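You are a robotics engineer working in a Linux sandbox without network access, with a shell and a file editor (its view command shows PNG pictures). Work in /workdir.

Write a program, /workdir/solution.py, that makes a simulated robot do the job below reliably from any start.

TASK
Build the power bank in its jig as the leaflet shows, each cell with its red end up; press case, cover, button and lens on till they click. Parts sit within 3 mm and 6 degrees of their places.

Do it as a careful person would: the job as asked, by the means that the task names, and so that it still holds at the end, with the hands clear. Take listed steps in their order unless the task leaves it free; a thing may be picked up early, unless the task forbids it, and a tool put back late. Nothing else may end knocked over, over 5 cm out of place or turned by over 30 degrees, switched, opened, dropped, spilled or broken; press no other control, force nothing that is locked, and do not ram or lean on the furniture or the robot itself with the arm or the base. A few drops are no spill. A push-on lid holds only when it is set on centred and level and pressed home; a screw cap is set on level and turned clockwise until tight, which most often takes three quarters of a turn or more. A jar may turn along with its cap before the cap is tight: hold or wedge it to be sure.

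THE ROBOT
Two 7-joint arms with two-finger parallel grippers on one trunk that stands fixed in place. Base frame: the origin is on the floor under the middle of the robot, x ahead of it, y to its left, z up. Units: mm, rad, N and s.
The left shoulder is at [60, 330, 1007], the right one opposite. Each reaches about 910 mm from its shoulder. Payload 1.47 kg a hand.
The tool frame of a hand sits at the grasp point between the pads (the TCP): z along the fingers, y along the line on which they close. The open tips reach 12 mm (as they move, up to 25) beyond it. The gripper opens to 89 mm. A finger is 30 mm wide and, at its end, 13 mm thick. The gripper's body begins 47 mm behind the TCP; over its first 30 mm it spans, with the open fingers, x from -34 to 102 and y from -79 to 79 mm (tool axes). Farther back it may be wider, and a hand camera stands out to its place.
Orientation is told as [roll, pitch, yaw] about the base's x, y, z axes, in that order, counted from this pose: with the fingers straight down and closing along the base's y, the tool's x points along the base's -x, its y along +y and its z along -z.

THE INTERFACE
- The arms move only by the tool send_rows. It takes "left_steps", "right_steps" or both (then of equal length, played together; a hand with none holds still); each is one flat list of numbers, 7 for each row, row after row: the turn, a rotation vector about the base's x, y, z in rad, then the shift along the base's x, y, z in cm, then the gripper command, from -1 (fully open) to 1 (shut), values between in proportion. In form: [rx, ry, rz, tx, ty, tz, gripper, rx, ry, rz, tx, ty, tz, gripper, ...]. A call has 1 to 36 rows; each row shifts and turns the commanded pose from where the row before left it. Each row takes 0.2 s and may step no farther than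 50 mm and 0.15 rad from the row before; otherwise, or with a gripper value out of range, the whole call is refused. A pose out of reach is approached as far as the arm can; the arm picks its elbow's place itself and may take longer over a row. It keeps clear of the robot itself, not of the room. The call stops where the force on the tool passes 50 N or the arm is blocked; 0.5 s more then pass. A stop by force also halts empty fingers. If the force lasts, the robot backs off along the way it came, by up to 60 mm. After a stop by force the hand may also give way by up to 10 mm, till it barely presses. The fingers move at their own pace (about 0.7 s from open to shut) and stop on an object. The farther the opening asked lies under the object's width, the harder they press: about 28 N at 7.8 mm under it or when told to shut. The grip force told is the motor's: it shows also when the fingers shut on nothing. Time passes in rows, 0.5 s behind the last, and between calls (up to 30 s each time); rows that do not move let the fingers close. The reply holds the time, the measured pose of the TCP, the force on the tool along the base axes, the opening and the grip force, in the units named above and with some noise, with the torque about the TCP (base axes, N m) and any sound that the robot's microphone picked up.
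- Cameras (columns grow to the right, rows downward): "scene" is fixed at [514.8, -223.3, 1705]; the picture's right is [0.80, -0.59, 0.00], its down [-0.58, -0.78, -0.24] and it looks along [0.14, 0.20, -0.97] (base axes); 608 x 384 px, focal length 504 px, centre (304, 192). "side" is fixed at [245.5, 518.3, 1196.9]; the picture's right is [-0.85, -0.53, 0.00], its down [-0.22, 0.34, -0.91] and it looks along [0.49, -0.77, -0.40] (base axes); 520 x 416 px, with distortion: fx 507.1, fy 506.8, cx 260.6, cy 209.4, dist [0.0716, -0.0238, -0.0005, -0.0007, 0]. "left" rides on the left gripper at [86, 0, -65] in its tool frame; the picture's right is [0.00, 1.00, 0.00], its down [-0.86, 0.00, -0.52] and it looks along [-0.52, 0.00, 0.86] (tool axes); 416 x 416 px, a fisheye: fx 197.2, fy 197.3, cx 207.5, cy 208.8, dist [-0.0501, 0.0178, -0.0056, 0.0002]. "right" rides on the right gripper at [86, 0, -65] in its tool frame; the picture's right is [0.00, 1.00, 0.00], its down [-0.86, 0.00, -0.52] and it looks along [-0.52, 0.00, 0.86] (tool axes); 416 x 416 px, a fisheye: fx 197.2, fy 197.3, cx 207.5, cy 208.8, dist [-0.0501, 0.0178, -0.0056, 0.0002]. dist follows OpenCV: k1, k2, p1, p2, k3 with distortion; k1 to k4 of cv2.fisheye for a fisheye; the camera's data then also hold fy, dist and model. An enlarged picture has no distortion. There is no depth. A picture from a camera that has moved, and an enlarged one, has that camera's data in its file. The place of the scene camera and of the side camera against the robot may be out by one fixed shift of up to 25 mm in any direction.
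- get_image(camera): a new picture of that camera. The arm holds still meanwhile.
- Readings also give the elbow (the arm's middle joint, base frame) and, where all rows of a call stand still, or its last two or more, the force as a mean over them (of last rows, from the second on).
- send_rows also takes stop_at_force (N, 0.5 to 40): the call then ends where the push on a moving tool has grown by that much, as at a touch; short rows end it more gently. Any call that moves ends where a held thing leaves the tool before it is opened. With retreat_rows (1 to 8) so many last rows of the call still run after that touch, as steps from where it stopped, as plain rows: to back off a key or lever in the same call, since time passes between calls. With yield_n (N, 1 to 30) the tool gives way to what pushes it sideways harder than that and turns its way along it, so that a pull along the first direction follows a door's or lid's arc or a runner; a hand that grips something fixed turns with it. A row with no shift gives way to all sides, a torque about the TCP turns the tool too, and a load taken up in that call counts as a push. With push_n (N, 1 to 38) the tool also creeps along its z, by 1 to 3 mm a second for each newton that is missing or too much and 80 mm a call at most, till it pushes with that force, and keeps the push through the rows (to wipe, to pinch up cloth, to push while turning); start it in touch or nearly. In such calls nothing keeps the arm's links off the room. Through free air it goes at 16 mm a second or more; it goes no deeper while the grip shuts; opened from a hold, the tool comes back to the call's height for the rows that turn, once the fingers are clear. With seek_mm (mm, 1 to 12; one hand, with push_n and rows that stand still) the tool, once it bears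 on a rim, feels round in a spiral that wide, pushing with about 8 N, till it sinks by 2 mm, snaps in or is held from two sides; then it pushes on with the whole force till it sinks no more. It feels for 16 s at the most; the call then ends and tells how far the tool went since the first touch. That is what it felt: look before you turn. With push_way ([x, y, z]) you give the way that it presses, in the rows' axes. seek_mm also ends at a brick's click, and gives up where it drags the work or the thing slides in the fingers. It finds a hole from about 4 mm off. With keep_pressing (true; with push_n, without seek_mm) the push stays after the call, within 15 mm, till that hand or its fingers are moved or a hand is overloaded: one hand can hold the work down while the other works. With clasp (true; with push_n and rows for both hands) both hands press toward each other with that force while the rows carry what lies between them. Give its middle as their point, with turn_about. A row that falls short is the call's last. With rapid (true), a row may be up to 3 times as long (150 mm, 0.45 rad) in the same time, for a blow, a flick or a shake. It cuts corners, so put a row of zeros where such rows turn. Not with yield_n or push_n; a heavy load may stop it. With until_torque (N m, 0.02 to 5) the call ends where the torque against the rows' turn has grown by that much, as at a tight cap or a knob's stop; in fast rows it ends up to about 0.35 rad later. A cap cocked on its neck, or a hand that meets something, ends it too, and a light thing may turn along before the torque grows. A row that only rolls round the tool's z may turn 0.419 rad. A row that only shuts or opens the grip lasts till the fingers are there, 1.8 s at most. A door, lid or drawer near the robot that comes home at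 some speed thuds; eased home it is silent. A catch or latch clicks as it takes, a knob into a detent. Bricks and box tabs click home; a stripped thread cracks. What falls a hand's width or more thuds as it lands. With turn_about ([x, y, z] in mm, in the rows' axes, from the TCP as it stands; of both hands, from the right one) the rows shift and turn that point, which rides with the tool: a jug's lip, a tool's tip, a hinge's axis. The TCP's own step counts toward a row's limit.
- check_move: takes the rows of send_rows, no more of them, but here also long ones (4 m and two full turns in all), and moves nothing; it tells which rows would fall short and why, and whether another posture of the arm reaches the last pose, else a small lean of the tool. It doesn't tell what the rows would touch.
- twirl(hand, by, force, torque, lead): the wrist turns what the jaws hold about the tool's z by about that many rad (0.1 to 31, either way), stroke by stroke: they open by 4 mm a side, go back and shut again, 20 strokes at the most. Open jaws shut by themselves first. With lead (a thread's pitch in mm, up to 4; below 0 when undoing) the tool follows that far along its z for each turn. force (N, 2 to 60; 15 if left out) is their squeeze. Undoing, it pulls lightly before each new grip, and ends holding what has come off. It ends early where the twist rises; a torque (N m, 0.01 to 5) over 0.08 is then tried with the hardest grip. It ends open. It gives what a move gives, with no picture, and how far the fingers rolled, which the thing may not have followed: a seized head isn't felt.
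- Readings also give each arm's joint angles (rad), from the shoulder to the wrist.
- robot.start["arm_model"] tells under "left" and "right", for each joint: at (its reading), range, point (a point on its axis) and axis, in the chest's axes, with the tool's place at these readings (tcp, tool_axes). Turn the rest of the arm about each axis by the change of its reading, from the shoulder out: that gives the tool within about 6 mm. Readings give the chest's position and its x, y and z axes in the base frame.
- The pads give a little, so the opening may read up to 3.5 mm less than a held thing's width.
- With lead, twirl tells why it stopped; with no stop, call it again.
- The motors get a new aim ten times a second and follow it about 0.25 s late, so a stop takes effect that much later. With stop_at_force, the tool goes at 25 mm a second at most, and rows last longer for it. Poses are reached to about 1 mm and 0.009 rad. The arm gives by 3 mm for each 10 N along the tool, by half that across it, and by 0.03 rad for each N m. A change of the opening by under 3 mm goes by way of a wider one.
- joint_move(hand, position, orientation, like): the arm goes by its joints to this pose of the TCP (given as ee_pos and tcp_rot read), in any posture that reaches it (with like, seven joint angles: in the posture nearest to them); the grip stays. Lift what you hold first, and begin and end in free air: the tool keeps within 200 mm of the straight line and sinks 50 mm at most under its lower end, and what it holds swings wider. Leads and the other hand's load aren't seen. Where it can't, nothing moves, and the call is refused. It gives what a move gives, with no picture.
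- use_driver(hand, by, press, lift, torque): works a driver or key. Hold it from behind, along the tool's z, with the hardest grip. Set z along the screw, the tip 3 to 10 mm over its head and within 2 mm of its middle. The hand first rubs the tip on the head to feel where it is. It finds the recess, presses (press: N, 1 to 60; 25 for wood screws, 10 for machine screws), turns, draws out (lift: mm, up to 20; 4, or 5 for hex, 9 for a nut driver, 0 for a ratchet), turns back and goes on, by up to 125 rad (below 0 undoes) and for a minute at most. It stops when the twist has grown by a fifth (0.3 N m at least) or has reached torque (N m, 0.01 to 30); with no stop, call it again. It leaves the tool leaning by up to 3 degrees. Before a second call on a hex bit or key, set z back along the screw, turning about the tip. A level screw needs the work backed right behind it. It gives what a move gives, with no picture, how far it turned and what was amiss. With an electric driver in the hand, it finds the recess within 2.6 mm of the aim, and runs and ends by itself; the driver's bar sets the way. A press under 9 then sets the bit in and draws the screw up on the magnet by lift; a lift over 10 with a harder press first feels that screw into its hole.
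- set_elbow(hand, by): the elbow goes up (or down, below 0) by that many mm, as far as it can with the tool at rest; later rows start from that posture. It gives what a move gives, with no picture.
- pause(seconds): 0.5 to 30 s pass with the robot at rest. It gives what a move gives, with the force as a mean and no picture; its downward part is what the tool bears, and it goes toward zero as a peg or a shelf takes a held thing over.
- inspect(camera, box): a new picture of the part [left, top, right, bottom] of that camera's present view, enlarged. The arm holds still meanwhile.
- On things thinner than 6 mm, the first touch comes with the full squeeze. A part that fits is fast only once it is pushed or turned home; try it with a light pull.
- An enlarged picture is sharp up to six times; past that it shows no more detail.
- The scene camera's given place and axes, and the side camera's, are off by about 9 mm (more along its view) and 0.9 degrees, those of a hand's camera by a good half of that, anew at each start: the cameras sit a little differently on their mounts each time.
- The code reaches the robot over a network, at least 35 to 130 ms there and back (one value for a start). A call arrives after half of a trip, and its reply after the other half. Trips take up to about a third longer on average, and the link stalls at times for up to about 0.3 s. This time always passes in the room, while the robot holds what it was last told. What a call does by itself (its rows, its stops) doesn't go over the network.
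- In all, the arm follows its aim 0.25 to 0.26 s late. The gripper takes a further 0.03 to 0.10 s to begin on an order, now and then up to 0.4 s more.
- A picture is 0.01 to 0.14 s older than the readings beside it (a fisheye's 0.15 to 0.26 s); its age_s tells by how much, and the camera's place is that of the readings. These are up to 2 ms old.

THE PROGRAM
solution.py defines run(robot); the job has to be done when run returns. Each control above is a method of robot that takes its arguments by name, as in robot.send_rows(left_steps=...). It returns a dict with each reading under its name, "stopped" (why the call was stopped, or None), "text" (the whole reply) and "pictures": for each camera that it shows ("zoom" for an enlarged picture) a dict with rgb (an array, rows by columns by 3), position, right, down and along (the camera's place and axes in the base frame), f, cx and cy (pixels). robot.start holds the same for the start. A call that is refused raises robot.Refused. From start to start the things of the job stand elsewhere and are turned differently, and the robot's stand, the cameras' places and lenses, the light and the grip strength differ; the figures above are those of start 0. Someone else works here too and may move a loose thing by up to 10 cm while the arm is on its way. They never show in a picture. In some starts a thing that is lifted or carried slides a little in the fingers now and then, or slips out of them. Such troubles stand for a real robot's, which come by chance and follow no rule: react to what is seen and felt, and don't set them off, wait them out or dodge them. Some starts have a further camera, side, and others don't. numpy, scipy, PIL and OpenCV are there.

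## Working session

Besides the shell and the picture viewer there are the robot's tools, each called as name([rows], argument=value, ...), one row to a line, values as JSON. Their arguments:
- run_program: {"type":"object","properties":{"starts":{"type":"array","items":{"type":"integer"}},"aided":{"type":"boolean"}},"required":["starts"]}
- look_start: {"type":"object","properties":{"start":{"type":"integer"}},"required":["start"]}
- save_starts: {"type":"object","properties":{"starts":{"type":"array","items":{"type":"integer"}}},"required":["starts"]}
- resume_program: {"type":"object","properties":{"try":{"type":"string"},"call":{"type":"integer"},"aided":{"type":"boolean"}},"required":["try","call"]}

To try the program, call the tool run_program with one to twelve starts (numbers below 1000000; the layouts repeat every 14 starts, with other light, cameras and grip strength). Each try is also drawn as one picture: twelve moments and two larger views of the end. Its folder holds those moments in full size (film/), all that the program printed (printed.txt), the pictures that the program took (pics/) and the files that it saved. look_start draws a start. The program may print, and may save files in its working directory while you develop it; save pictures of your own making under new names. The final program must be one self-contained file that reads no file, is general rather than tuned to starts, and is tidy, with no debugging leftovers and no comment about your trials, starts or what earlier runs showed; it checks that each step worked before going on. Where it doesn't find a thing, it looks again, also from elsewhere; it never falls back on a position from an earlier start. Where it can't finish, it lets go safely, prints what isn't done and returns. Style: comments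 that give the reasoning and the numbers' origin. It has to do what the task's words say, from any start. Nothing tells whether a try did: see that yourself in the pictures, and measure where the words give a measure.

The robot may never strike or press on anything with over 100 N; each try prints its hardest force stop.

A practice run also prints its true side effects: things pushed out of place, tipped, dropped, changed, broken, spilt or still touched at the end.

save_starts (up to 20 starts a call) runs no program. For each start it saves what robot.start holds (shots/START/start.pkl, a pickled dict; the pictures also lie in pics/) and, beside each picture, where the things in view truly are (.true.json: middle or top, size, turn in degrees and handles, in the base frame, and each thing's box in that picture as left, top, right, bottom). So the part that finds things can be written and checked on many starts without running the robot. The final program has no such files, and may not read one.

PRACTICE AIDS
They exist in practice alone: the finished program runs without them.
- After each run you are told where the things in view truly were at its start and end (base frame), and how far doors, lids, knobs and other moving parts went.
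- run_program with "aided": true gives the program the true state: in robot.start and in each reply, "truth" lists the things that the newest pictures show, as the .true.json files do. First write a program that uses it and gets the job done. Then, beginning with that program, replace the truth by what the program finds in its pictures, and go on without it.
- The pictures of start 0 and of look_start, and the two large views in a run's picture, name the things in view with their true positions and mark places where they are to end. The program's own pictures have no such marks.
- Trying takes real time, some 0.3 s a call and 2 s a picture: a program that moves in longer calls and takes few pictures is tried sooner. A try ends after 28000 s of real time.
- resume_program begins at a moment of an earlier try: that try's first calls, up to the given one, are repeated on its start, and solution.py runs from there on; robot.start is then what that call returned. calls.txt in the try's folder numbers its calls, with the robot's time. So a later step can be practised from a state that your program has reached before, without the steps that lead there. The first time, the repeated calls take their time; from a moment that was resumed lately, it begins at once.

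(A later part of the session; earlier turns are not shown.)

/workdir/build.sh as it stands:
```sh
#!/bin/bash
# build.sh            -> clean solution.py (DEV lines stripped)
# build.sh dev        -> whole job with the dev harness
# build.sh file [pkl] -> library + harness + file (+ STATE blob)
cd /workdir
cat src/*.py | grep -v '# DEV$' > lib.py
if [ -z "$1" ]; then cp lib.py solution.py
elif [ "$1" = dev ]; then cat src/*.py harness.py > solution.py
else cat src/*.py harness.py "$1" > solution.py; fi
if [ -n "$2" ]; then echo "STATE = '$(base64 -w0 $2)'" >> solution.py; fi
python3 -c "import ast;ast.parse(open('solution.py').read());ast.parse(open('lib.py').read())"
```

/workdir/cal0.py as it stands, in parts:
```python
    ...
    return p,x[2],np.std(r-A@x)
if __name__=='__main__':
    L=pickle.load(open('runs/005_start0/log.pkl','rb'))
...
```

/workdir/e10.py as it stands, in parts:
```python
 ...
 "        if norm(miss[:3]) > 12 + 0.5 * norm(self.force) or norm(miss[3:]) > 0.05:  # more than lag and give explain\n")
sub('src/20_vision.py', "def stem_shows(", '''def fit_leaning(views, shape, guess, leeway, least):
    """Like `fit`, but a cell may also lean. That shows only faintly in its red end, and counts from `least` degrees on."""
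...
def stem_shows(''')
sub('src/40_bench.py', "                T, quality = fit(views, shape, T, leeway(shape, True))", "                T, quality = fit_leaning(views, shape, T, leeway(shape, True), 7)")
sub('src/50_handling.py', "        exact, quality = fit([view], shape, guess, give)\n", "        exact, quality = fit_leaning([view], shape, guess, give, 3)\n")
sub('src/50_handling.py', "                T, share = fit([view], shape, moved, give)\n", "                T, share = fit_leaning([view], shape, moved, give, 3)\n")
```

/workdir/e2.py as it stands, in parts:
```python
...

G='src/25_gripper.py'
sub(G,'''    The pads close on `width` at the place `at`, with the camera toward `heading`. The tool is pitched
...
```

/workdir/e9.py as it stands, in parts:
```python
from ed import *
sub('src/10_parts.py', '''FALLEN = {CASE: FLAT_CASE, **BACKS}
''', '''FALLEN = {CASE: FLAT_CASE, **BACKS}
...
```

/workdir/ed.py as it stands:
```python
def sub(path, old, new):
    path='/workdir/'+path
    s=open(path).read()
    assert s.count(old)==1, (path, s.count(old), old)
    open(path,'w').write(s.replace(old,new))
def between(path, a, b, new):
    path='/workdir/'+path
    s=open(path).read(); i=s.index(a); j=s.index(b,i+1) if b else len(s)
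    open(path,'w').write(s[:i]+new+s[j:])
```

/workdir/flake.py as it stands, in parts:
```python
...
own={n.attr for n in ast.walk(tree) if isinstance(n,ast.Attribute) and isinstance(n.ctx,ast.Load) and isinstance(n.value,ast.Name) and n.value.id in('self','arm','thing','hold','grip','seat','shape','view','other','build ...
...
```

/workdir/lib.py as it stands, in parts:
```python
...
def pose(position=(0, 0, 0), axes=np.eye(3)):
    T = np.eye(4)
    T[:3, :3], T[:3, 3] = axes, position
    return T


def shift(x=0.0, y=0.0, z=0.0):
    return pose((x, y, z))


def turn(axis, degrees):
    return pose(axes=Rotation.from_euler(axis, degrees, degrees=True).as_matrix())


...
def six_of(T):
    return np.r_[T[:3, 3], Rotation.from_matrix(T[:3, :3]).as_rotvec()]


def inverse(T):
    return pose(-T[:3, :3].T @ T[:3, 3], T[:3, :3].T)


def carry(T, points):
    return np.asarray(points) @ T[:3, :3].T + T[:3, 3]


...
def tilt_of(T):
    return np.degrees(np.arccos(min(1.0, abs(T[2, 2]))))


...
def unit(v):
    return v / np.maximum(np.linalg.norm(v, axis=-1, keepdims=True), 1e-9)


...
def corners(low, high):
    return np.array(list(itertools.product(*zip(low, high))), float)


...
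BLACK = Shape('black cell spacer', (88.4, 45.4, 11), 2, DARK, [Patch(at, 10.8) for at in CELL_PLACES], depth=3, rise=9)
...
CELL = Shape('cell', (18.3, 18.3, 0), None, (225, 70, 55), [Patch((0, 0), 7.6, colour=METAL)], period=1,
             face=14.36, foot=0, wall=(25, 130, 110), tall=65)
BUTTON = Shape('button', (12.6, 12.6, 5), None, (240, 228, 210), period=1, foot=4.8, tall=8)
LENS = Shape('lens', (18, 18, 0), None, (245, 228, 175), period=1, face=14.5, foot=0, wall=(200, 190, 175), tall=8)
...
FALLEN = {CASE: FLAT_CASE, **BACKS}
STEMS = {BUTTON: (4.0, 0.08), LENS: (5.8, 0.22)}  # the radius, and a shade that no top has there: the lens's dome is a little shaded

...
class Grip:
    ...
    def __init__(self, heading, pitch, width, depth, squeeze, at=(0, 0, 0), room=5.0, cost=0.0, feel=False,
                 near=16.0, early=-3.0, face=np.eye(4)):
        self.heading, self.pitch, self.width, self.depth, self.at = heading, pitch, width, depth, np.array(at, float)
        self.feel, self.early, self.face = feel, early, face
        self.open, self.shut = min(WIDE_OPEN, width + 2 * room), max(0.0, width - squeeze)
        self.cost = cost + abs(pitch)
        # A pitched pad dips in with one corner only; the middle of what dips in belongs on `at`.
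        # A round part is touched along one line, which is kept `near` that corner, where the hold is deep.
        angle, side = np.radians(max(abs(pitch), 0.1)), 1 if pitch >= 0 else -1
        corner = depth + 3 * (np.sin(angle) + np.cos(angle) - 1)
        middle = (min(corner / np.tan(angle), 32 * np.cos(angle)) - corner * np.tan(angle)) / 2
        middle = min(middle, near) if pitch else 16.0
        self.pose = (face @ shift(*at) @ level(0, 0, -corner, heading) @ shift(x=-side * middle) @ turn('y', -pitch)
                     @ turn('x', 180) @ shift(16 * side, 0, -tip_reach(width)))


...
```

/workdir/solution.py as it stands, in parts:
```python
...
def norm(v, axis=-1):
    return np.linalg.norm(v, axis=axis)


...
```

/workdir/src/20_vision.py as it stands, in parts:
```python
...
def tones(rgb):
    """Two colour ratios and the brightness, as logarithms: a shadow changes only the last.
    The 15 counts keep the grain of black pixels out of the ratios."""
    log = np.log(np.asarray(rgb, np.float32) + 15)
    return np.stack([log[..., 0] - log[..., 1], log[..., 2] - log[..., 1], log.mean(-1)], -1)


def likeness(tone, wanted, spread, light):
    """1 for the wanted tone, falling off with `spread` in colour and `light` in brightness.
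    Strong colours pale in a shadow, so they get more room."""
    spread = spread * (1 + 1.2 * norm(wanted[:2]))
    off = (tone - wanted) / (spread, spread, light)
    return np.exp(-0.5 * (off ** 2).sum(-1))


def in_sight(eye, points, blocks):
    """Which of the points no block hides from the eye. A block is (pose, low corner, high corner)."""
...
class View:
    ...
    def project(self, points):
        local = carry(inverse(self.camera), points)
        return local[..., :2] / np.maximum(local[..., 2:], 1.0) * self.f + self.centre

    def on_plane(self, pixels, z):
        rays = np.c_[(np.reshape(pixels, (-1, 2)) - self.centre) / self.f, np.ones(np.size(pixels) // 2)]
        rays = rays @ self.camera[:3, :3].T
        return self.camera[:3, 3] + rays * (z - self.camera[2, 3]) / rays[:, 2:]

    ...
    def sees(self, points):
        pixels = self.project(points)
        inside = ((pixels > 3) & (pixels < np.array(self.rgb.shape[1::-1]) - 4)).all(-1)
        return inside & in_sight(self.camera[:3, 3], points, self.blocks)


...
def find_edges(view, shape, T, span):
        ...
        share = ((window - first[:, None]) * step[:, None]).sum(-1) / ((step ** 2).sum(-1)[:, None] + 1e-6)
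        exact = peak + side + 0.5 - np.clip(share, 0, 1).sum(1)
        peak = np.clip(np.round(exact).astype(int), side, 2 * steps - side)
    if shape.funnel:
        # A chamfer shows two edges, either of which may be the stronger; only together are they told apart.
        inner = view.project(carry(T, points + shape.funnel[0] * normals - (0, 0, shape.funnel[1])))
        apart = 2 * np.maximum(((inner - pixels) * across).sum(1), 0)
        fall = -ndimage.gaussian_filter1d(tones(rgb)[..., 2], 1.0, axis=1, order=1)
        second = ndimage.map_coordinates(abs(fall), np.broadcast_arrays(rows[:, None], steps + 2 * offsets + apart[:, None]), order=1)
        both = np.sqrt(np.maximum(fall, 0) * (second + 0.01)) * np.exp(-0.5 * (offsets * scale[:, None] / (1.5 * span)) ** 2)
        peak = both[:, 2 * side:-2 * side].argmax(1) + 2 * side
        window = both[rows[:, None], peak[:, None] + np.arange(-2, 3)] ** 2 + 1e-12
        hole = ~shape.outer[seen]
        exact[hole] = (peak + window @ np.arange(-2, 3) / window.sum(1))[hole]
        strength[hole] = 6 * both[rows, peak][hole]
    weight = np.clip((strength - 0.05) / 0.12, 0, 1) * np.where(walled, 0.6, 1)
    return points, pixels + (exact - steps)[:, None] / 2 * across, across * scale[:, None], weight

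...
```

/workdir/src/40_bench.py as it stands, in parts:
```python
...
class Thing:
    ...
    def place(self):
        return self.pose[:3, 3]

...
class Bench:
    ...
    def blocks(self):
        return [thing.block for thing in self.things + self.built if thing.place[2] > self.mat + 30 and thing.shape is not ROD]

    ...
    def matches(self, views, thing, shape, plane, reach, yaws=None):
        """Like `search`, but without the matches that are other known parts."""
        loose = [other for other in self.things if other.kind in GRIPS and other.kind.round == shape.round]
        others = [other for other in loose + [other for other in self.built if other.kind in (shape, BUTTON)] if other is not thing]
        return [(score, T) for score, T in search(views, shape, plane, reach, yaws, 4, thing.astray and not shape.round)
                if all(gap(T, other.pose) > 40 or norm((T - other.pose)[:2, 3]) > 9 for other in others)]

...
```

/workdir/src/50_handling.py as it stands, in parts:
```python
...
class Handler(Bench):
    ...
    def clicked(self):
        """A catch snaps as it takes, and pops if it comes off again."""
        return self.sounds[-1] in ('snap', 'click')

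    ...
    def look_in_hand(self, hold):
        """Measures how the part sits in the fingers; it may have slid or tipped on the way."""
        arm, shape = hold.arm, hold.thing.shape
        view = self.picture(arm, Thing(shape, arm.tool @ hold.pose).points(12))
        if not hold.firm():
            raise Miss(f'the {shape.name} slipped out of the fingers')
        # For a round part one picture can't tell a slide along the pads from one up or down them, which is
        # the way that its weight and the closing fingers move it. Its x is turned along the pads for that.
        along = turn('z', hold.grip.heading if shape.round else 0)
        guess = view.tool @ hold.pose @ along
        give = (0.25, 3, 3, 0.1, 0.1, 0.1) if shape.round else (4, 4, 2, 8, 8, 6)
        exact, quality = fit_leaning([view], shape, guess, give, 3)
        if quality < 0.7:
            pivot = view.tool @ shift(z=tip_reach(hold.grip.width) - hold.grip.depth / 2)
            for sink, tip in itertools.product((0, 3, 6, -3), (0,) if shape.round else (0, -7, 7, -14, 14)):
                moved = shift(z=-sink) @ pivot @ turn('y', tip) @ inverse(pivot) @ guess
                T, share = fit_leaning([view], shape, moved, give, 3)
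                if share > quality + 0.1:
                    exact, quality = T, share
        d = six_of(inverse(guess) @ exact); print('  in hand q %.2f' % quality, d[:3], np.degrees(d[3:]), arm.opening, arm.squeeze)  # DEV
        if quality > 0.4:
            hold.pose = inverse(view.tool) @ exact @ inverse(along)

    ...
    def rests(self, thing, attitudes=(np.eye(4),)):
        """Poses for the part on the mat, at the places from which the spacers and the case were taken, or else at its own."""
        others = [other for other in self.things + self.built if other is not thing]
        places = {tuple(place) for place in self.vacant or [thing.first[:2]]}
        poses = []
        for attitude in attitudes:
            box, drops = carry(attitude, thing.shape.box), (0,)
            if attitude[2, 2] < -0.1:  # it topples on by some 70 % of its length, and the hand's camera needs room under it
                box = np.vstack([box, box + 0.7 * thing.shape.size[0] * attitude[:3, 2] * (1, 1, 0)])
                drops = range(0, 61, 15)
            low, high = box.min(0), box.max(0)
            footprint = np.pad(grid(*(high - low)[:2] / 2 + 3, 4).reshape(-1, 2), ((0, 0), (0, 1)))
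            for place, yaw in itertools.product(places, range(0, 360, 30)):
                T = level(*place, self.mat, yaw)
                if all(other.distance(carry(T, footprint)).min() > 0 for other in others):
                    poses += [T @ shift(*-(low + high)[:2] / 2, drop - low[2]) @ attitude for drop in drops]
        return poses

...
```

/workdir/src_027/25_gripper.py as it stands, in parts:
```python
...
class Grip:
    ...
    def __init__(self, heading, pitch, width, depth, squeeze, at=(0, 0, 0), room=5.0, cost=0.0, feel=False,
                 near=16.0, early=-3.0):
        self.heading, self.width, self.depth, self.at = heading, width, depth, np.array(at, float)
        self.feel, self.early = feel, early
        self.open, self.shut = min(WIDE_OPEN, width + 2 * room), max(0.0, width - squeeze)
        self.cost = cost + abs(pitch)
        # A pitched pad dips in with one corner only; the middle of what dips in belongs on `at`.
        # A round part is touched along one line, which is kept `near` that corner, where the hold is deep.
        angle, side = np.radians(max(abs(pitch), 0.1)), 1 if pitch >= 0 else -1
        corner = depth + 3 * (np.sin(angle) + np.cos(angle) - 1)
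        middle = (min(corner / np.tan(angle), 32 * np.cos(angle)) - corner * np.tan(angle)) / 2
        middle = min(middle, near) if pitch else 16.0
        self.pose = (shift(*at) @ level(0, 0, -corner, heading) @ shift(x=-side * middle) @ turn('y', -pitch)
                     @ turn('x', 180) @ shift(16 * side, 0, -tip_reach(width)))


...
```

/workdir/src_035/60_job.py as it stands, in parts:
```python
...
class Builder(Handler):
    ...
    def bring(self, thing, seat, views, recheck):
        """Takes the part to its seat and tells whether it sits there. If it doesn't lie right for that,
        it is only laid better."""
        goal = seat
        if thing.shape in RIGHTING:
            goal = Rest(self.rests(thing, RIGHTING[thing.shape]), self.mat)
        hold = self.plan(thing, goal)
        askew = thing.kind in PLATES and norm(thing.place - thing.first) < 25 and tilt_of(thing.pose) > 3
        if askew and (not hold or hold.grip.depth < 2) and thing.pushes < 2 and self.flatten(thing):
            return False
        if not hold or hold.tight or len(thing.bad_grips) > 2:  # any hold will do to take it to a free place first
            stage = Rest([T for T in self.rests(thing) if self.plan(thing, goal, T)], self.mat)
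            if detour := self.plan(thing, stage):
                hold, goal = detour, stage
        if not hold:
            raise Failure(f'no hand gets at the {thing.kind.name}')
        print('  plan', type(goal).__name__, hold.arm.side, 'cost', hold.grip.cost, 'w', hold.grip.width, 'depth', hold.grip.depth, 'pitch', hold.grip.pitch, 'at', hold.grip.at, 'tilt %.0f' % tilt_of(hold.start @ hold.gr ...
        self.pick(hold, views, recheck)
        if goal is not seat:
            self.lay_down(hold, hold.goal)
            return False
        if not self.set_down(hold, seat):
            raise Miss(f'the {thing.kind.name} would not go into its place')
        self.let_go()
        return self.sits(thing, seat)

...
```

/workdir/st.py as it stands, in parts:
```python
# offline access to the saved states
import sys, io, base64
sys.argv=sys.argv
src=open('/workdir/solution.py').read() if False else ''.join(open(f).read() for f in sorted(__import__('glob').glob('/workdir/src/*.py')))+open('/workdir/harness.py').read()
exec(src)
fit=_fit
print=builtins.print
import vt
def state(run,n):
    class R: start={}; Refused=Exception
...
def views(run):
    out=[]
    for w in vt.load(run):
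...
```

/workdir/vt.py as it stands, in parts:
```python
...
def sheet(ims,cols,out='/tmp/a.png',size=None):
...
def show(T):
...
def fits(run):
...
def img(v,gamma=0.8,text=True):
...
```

```bash
cd /workdir; cat > t41.py <<'E'
from st import *
import glob
out=[]
for d in sorted(glob.glob('runs/03[0345]*')):
    run=d[5:8].lstrip('0')+'.'+d.split('start')[1]
    if run in ('35.45','35.53'): continue
    V=views(run); n=0; o=[]; last=-9
    for f in vt.fits(run):
        if f['shape']=='CELL' and f['leeway'][0]==0.25 and abs(f['guess'][2,3]-V[f['views'][0]].tool[2,3])<40:
            if f['views'][0]-last>1:
                vs=[V[i] for i in f['views']]
                T,q=fit(vs,CELL,f['guess'],(.25,3,3,15,15,.1))
                d=six_of(inverse(f['guess'])@T); 
                Tt=inverse(vs[0].tool)@T
                o.append(np.r_[d[1],d[2],np.degrees(d[3:5]),Tt[1,3],np.degrees(Tt[1,2])])
            last=f['views'][0]
    o=np.array(o); out+=list(o)
    if len(o): print(run,'resid mean %.2f sd %.2f'%((o[:,2]+o[:,0]).mean(),(o[:,2]+o[:,0]).std()),'ytilt mean %.2f sd %.2f'%(o[:,3].mean(),o[:,3].std()),'tool y mean %.2f sd %.2f'%(o[:,4].mean(),o[:,4].std()), 'tool tilt %.2f %.2f'%(o[:,5].mean(),o[:,5].std()))
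out=np.array(out)
print(len(out),np.polyfit(out[:,0],out[:,2],1),np.corrcoef(out[:,0],out[:,2])[0,1],np.polyfit(out[:,1],out[:,3],1),out.std(0))
E
time python3 t41.py
```

```text
Traceback (most recent call last):
  File "/workdir/t41.py", line 9, in <module>
    if f['shape']=='CELL' and f['leeway'][0]==0.25 and abs(f['guess'][2,3]-V[f['views'][0]].tool[2,3])<40:
                                                                           ~^^^^^^^^^^^^^^^
IndexError: list index out of range

real	0m1.721s
user	0m1.829s
sys	0m0.080s
```

```bash
cd /workdir; sed -i 's/03\[0345\]/03[345]/' t41.py; python3 t41.py
```

```text
33.34 resid mean -0.04 sd 0.24 ytilt mean -0.24 sd 0.26 tool y mean 0.18 sd 0.05 tool tilt 0.03 0.44
33.35 resid mean -0.05 sd 0.24 ytilt mean -0.12 sd 0.28 tool y mean 0.06 sd 0.06 tool tilt 0.07 0.59
33.37 resid mean 0.05 sd 0.39 ytilt mean -0.02 sd 0.30 tool y mean 0.02 sd 0.06 tool tilt 0.10 0.30
33.38 resid mean 0.04 sd 0.14 ytilt mean -0.01 sd 0.19 tool y mean -0.01 sd 0.07 tool tilt 0.03 0.57
33.39 resid mean 0.01 sd 0.18 ytilt mean -0.01 sd 0.10 tool y mean 0.29 sd 0.03 tool tilt 0.56 0.26
34.40 resid mean -0.01 sd 0.14 ytilt mean 0.07 sd 0.24 tool y mean 0.45 sd 0.06 tool tilt 0.52 0.54
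34.41 resid mean 0.12 sd 0.23 ytilt mean -0.13 sd 0.21 tool y mean 0.19 sd 0.03 tool tilt 0.44 0.24
34.42 resid mean 0.06 sd 0.28 ytilt mean -0.08 sd 0.20 tool y mean 0.01 sd 0.04 tool tilt -0.09 0.39
34.43 resid mean 0.18 sd 0.22 ytilt mean -0.14 sd 0.21 tool y mean 0.39 sd 0.05 tool tilt 0.59 0.44
34.44 resid mean 0.03 sd 0.25 ytilt mean -0.07 sd 0.28 tool y mean 0.14 sd 0.06 tool tilt 0.18 0.49
35.46 resid mean 0.11 sd 0.13 ytilt mean 0.10 sd 0.21 tool y mean 0.29 sd 0.05 tool tilt 0.29 0.37
35.47 resid mean 0.08 sd 0.22 ytilt mean -0.14 sd 0.19 tool y mean 0.44 sd 0.08 tool tilt 0.14 0.78
35.48 resid mean 0.03 sd 0.15 ytilt mean -0.05 sd 0.22 tool y mean 0.06 sd 0.04 tool tilt -0.04 0.33
35.49 resid mean -0.02 sd 0.25 ytilt mean 0.23 sd 0.10 tool y mean 0.24 sd 0.06 tool tilt 0.24 0.47
35.50 resid mean -0.04 sd 0.37 ytilt mean -0.10 sd 0.22 tool y mean 0.17 sd 0.04 tool tilt 0.34 0.22
35.51 resid mean 0.04 sd 0.38 ytilt mean 0.04 sd 0.22 tool y mean -0.10 sd 0.06 tool tilt 0.14 0.52
35.52 resid mean -0.04 sd 0.19 ytilt mean 0.11 sd 0.28 tool y mean 0.16 sd 0.09 tool tilt -0.09 0.67
35.54 resid mean -0.01 sd 0.36 ytilt mean -0.14 sd 0.10 tool y mean 0.25 sd 0.04 tool tilt 0.63 0.58
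140 [-0.84  0.06] -0.8780444049315015 [-0.08 -0.03] [0.54 0.24 0.52 0.25 0.16 0.53]
```

```bash
cd /workdir; cat > e11.py <<'E'
from ed import *
sub('src/50_handling.py', """        along = turn('z', hold.grip.heading if shape.round else 0)
        guess = view.tool @ hold.pose @ along
        give = (0.25, 3, 3, 0.1, 0.1, 0.1) if shape.round else (4, 4, 2, 8, 8, 6)
""", """        # The pads centre a cell's top while its foot stays in the holder, which leaves it askew between them.
        along = turn('z', hold.grip.heading if shape.round else 0)
        guess = view.tool @ hold.pose @ along
        give = (0.25, 3, 3, 1 if shape is CELL else 0.1, 0.1, 0.1) if shape.round else (4, 4, 2, 8, 8, 6)
""")
sub('src/10_parts.py', "STEMS = {BUTTON: (4.0, 0.08), LENS: (5.8, 0.22)}  # the radius, and a shade that no top has there: the lens's dome is a little shaded",
 "# A stem's radius, and a depth of shade that no top has there; the lens's dome is a little shaded.\nSTEMS = {BUTTON: (4.0, 0.08), LENS: (5.8, 0.22)}")
sub('src/20_vision.py', """        second = ndimage.map_coordinates(abs(fall), np.broadcast_arrays(rows[:, None], steps + 2 * offsets + apart[:, None]), order=1)
""", """        further = np.broadcast_arrays(rows[:, None], steps + 2 * offsets + apart[:, None])
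        second = ndimage.map_coordinates(abs(fall), further, order=1)
""")
sub('src/40_bench.py', """        others = [other for other in loose + [other for other in self.built if other.kind in (shape, BUTTON)] if other is not thing]
""", """        placed = [other for other in self.built if other.kind in (shape, BUTTON)]
        others = [other for other in loose + placed if other is not thing]
""")
sub('src/50_handling.py', '''        """Poses for the part on the mat, at the places from which the spacers and the case were taken, or else at its own."""
''', '''        """Poses for the part on the mat, where the spacers and the case were taken from, or else at its own place."""
''')
sub('src/25_gripper.py', "        self.heading, self.pitch, self.width, self.depth, self.at = heading, pitch, width, depth, np.array(at, float)\n",
 "        self.heading, self.width, self.depth, self.at = heading, width, depth, np.array(at, float)\n        self.pitch = pitch  # DEV\n")
E
python3 e11.py; ./build.sh; awk 'length>130{print FILENAME": "FNR": "length": "$0}' lib.py; python3 flake.py | grep -v 'unused local'
```

```text
lib.py: 1451: 131:             if free and norm(arm.force) < 2.5 or height < max(release + 1.5, min(2.6, seat.entry - 1)) or snaps and self.clicked():
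unused globals {'run'}
unused methods ['spectrum', 'correlate', 'look', 'scores', 'misses']
unused attrs set()
unknown attrs set()
long lines [(1451, 131)]
```

```bash
cd /workdir; python3 - <<'E'
from ed import *
sub('src/50_handling.py', """            if free and norm(arm.force) < 2.5 or height < max(release + 1.5, min(2.6, seat.entry - 1)) or snaps and self.clicked():
""", """            inside = height < max(release + 1.5, min(2.6, seat.entry - 1))
            if inside or (free and norm(arm.force) < 2.5) or (snaps and self.clicked()):
""")
E
./build.sh; grep -c DEV solution.py; python3 flake.py | grep -v 'unused local'
```

```text
0
unused globals {'run'}
unused methods ['scores', 'misses', 'correlate', 'spectrum', 'look']
unused attrs set()
unknown attrs set()
long lines []
```

run_program(starts=[55,56])

```text
start 55: the program ran to its end; ended at 889 s after 521 calls; force stops 0; side effects: none; picture: runs/036_start55/film.png
truly, at the start (base frame, mm): blue contact plate middle [582.0, 68.0, 745.0], turned -90.0 degrees; grey cell spacer middle [572.0, -306.0, 748.0], turned -88.0 degrees; round cell middle [746.0, -59.0, 773.0], turned -98.0 degrees; round cell middle [739.0, -109.0, 773.0], turned -98.0 degrees; round cell middle [732.0, -158.0, 773.0], turned -98.0 degrees; round cell middle [724.0, -208.0, 773.0], turned -98.0 degrees; round cell middle [698.0, -52.0, 773.0], turned -98.0 degrees; round cell middle [691.0, -102.0, 773.0], turned -98.0 degrees; round cell middle [684.0, -151.0, 773.0], turned -98.0 degrees; round cell middle [677.0, -201.0, 773.0], turned -98.0 degrees; black cell spacer middle [680.0, 41.0, 747.0], turned -88.0 degrees; red contact plate middle [653.0, -300.0, 745.0], turned -94.0 degrees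; insulating plate middle [745.0, 67.0, 745.0], turned -90.0 degrees; power board middle [817.0, -29.0, 749.0], turned -87.0 degrees; orange case middle [747.0, -298.0, 774.0], turned -87.0 degrees; top cover middle [819.0, -181.0, 740.0], turned -83.0 degrees
truly, at the end (base frame, mm): blue contact plate middle [592.0, -119.0, 750.0], turned -90.0 degrees; grey cell spacer middle [592.0, -119.0, 761.0], turned -90.0 degrees; round cell middle [582.0, -151.0, 783.0], turned -94.0 degrees; round cell middle [581.0, -129.0, 783.0], turned -102.0 degrees; round cell middle [582.0, -87.0, 783.0], turned -99.0 degrees; round cell middle [603.0, -151.0, 783.0], turned -99.0 degrees; round cell middle [582.0, -108.0, 783.0], turned -94.0 degrees; round cell middle [603.0, -129.0, 783.0], turned -93.0 degrees; round cell middle [603.0, -108.0, 783.0], turned -93.0 degrees; round cell middle [603.0, -86.0, 783.0], turned -94.0 degrees; black cell spacer middle [592.0, -119.0, 815.0], turned -90.0 degrees; red contact plate middle [592.0, -119.0, 817.0], turned -90.0 degrees; insulating plate middle [592.0, -119.0, 819.0], turned -90.0 degrees; power board middle [592.0, -119.0, 825.0], turned -90.0 degrees; orange case middle [592.0, -118.0, 794.0], turned -90.0 degrees; top cover middle [592.0, -118.0, 831.0], turned -90.0 degrees
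right camera: 64 sightings agree to 0.07 mm
left camera: 62 sightings agree to 0.08 mm
the power board is not where it was seen; trying again
The power bank is built.

start 56: the program ran to its end; ended at 872 s after 524 calls; force stops 0; side effects: none; picture: runs/036_start56/film.png
truly, at the start (base frame, mm): blue contact plate middle [573.0, 61.0, 745.0], turned -84.0 degrees; grey cell spacer middle [593.0, -289.0, 748.0], turned -92.0 degrees; round cell middle [707.0, -58.0, 773.0], turned -87.0 degrees; round cell middle [710.0, -108.0, 773.0], turned -87.0 degrees; round cell middle [712.0, -157.0, 773.0], turned -87.0 degrees; round cell middle [715.0, -207.0, 773.0], turned -87.0 degrees; round cell middle [659.0, -60.0, 773.0], turned -87.0 degrees; round cell middle [662.0, -110.0, 773.0], turned -87.0 degrees; round cell middle [665.0, -160.0, 773.0], turned -87.0 degrees; round cell middle [667.0, -210.0, 773.0], turned -87.0 degrees; black cell spacer middle [672.0, 61.0, 747.0], turned -107.0 degrees; red contact plate middle [663.0, -306.0, 745.0], turned -85.0 degrees; insulating plate middle [743.0, 60.0, 745.0], turned -90.0 degrees; power board middle [825.0, 23.0, 742.0], turned -112.0 degrees; orange case middle [738.0, -300.0, 774.0], turned -94.0 degrees; top cover middle [777.0, -152.0, 740.0], turned -95.0 degrees
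truly, at the end (base frame, mm): blue contact plate middle [593.0, -117.0, 750.0], turned -90.0 degrees; grey cell spacer middle [593.0, -118.0, 761.0], turned -90.0 degrees; round cell middle [582.0, -150.0, 783.0], turned -90.0 degrees; round cell middle [582.0, -129.0, 783.0], turned -85.0 degrees; round cell middle [582.0, -107.0, 783.0], turned -89.0 degrees; round cell middle [582.0, -86.0, 783.0], turned -90.0 degrees; round cell middle [604.0, -150.0, 783.0], turned -89.0 degrees; round cell middle [603.0, -129.0, 783.0], turned -90.0 degrees; round cell middle [603.0, -107.0, 783.0], turned -85.0 degrees; round cell middle [603.0, -86.0, 783.0], turned -89.0 degrees; black cell spacer middle [593.0, -118.0, 815.0], turned -90.0 degrees; red contact plate middle [593.0, -117.0, 817.0], turned -90.0 degrees; insulating plate middle [593.0, -117.0, 819.0], turned -90.0 degrees; power board middle [593.0, -118.0, 825.0], turned -90.0 degrees; orange case middle [592.0, -118.0, 794.0], turned -90.0 degrees; top cover middle [592.0, -118.0, 831.0], turned -90.0 degrees
right camera: 63 sightings agree to 0.06 mm
left camera: 61 sightings agree to 0.08 mm
the power board is not where it was seen; trying again
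The power bank is built.
```

```bash
cd /workdir; cp -r src src_036; cp solution.py clean_036.py; ls runs | tail -3
```

```text
035_start54
036_start55
036_start56
```

View /workdir/runs/036_start56/film.png

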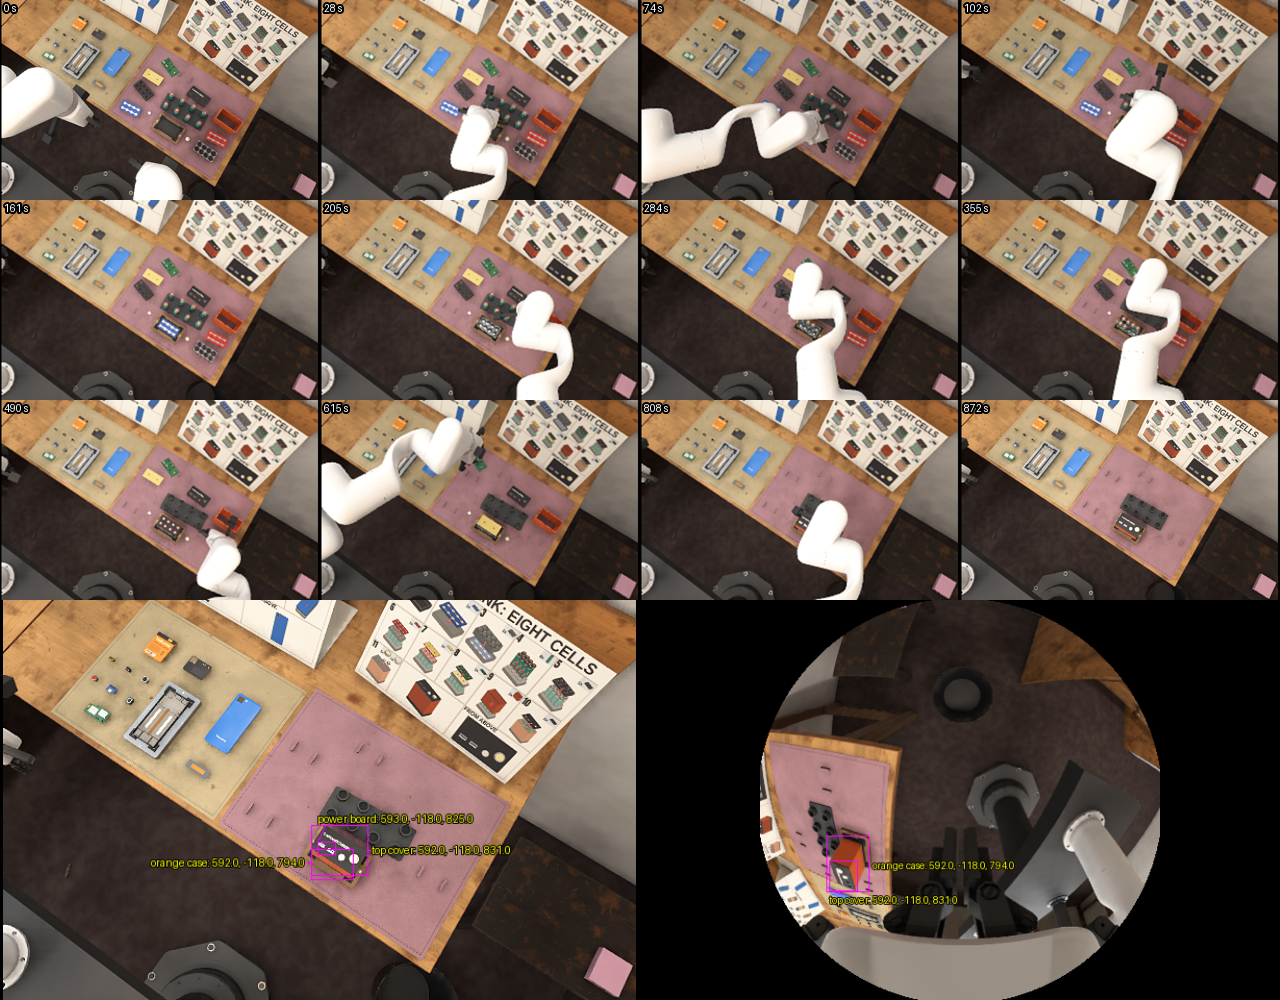

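```bash
cd /workdir; cat > t42.py <<'E'
from st import *
import time
def colour_maps(views, colour, floor):
    def own(view):
        tone = tones(cv2.GaussianBlur(view.rgb, (0, 0), 0.7) * view.gains)
        return np.clip(2.5 * likeness(tone, tones(colour), 0.1, 0.6), 0, 1)
    raw = [own(v) for v in views]
    maps = []
    for view, image in zip(views, raw):
        points = view.on_plane(np.indices(image.shape)[::-1].reshape(2, -1).T, floor)
        flat = np.min([np.where(other.sees(points), look(other, shades, points), 1) for other, shades in zip(views, raw)], axis=0)
        hidden = ~view.sees(points).reshape(image.shape)
        fingers = ~in_sight(view.camera[:3,3], points, view.blocks[:6]).reshape(image.shape)
        m = np.where(image > 0.5, (2 * image - 1) * (flat.reshape(image.shape) < 0.5), (2 * image - 1) * ~hidden) * ~fingers
        maps.append(m.astype(np.float32))
    return maps
def look(view, image, points):
    return ndimage.map_coordinates(image, np.moveaxis(view.project(points), -1, 0)[::-1], order=1)
def find_slab(views, shape, spot):
    random, maps, half = np.random.default_rng(0), colour_maps(views, shape.colour, spot[2]), shape.size / 2
    counts = np.clip(np.round(shape.size / 7), 3, None).astype(int)
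    ticks = [(2 * np.arange(n) + 1) / n - 1 for n in counts]
    faces = [np.array(list(itertools.product(*[(-1, 1) if k == axis else ticks[k] for k in range(3)]))) * half for axis in range(3)]
    def frames(slabs):
        axes = Rotation.from_rotvec(slabs[:, 3:] / norm(half)).as_matrix()
        middles = slabs[:, :3].copy()
        middles[:, 2] = np.maximum(middles[:, 2], spot[2] + abs(axes[:, 2]) @ half)
        return middles, axes
    def scores(slabs, share=False):
        middles, axes = frames(slabs)
        total = whole = 0
        for view, image in zip(views, maps):
            for axis, face in enumerate(faces):
                area = abs((axes[:, :, axis] * unit(view.camera[:3, 3] - middles)).sum(1)) / half[axis]
                total += area * look(view, image, middles[:, None] + face @ axes.transpose(0, 2, 1)).mean(1)
                whole += area
        return total / whole if share else total
    points = spot + random.uniform((-70, -70, 2), (70, 70, 110), (150000, 3))
    seen = np.array([look(view, image, points) for view, image in zip(views, maps)])
    points = points[(seen.min(0) > -0.2) & (seen.sum(0) > 1)]
    if len(points) < 20: return 0.0, shift(*spot), maps, 0
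    middles = points[random.integers(len(points), size=4000)]
    slabs = np.c_[middles, Rotation.random(4000, random_state=0).as_rotvec() * norm(half)]
    for spread in np.geomspace(0.2, 0.01, 18) * norm(half):
        best = slabs[np.argsort(-scores(slabs))[:40]]
        slabs = np.vstack([best, np.repeat(best, 15, axis=0) + random.normal(0, spread, (600, 6))])
    middles, axes = frames(best[:1])
    return scores(best[:1], True)[0], pose(middles[0], axes[0]), maps, scores(best[:1])[0] * half[2] / len(views)
def draw(vs, maps, shape, T):
    from PIL import Image, ImageDraw
    out = []
    for v, m in zip(vs, maps):
        for im in (vt.img(v), Image.fromarray((127 + 127 * m).astype(np.uint8)).convert('RGB')):
            d = ImageDraw.Draw(im); c = corners(-shape.size / 2, shape.size / 2); p = v.project(carry(T, c))
            for i, j in itertools.combinations(range(8), 2):
                if np.count_nonzero(c[i] - c[j]) == 1: d.line([*p[i], *p[j]], fill=(0, 255, 0))
            out.append(im)
    return out
if __name__ == '__main__':
    ims = []
    for run, ids, spot in (('35.47', (75, 76, 77), (592, -118)), ('35.47', (92, 93, 94), (595, -70)), ('35.49', (127, 128, 129), (592, -118)), ('35.47', (79, 80, 81), (700, -180)), ('35.47', (82,83,84), (500, 0)), ('35.49', (143,144,145), (800, -60))):
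        V = views(run); vs = [V[i] for i in ids]; t = time.time()
        s, T, maps, tot = find_slab(vs, BLACK, np.r_[spot, 737.3])
        print(run, ids, '%.2f %.2f' % (s, tot), show(T), 'tilt %.0f' % tilt_of(T), '%.1fs' % (time.time() - t))
        ims += draw(vs, maps, BLACK, T)
    vt.sheet(ims, 6, size=280)
E
python3 t42.py
```

```text
35.47 (75, 76, 77) 0.33 0.15 597.11 -49.84 780.47|r34.8 p-43.7 y-135.3 tilt 54 9.5s
35.47 (92, 93, 94) 0.32 0.22 597.19 -50.08 779.79|r36.3 p-41.0 y-139.1 tilt 53 7.9s
35.49 (127, 128, 129) 0.27 0.14 529.43 -45.62 768.99|r-86.7 p12.0 y-0.5 tilt 87 7.7s
35.47 (79, 80, 81) 0.03 0.03 698.63 -108.07 757.58|r-14.1 p-12.6 y86.5 tilt 19 8.1s
35.47 (82, 83, 84) 0.14 0.14 392.07 -7.94 743.03|r0.6 p0.0 y159.5 tilt 1 7.7s
35.49 (143, 144, 145) 0.04 0.03 730.00 -105.48 762.14|r-55.0 p-4.1 y-77.0 tilt 55 7.9s
```

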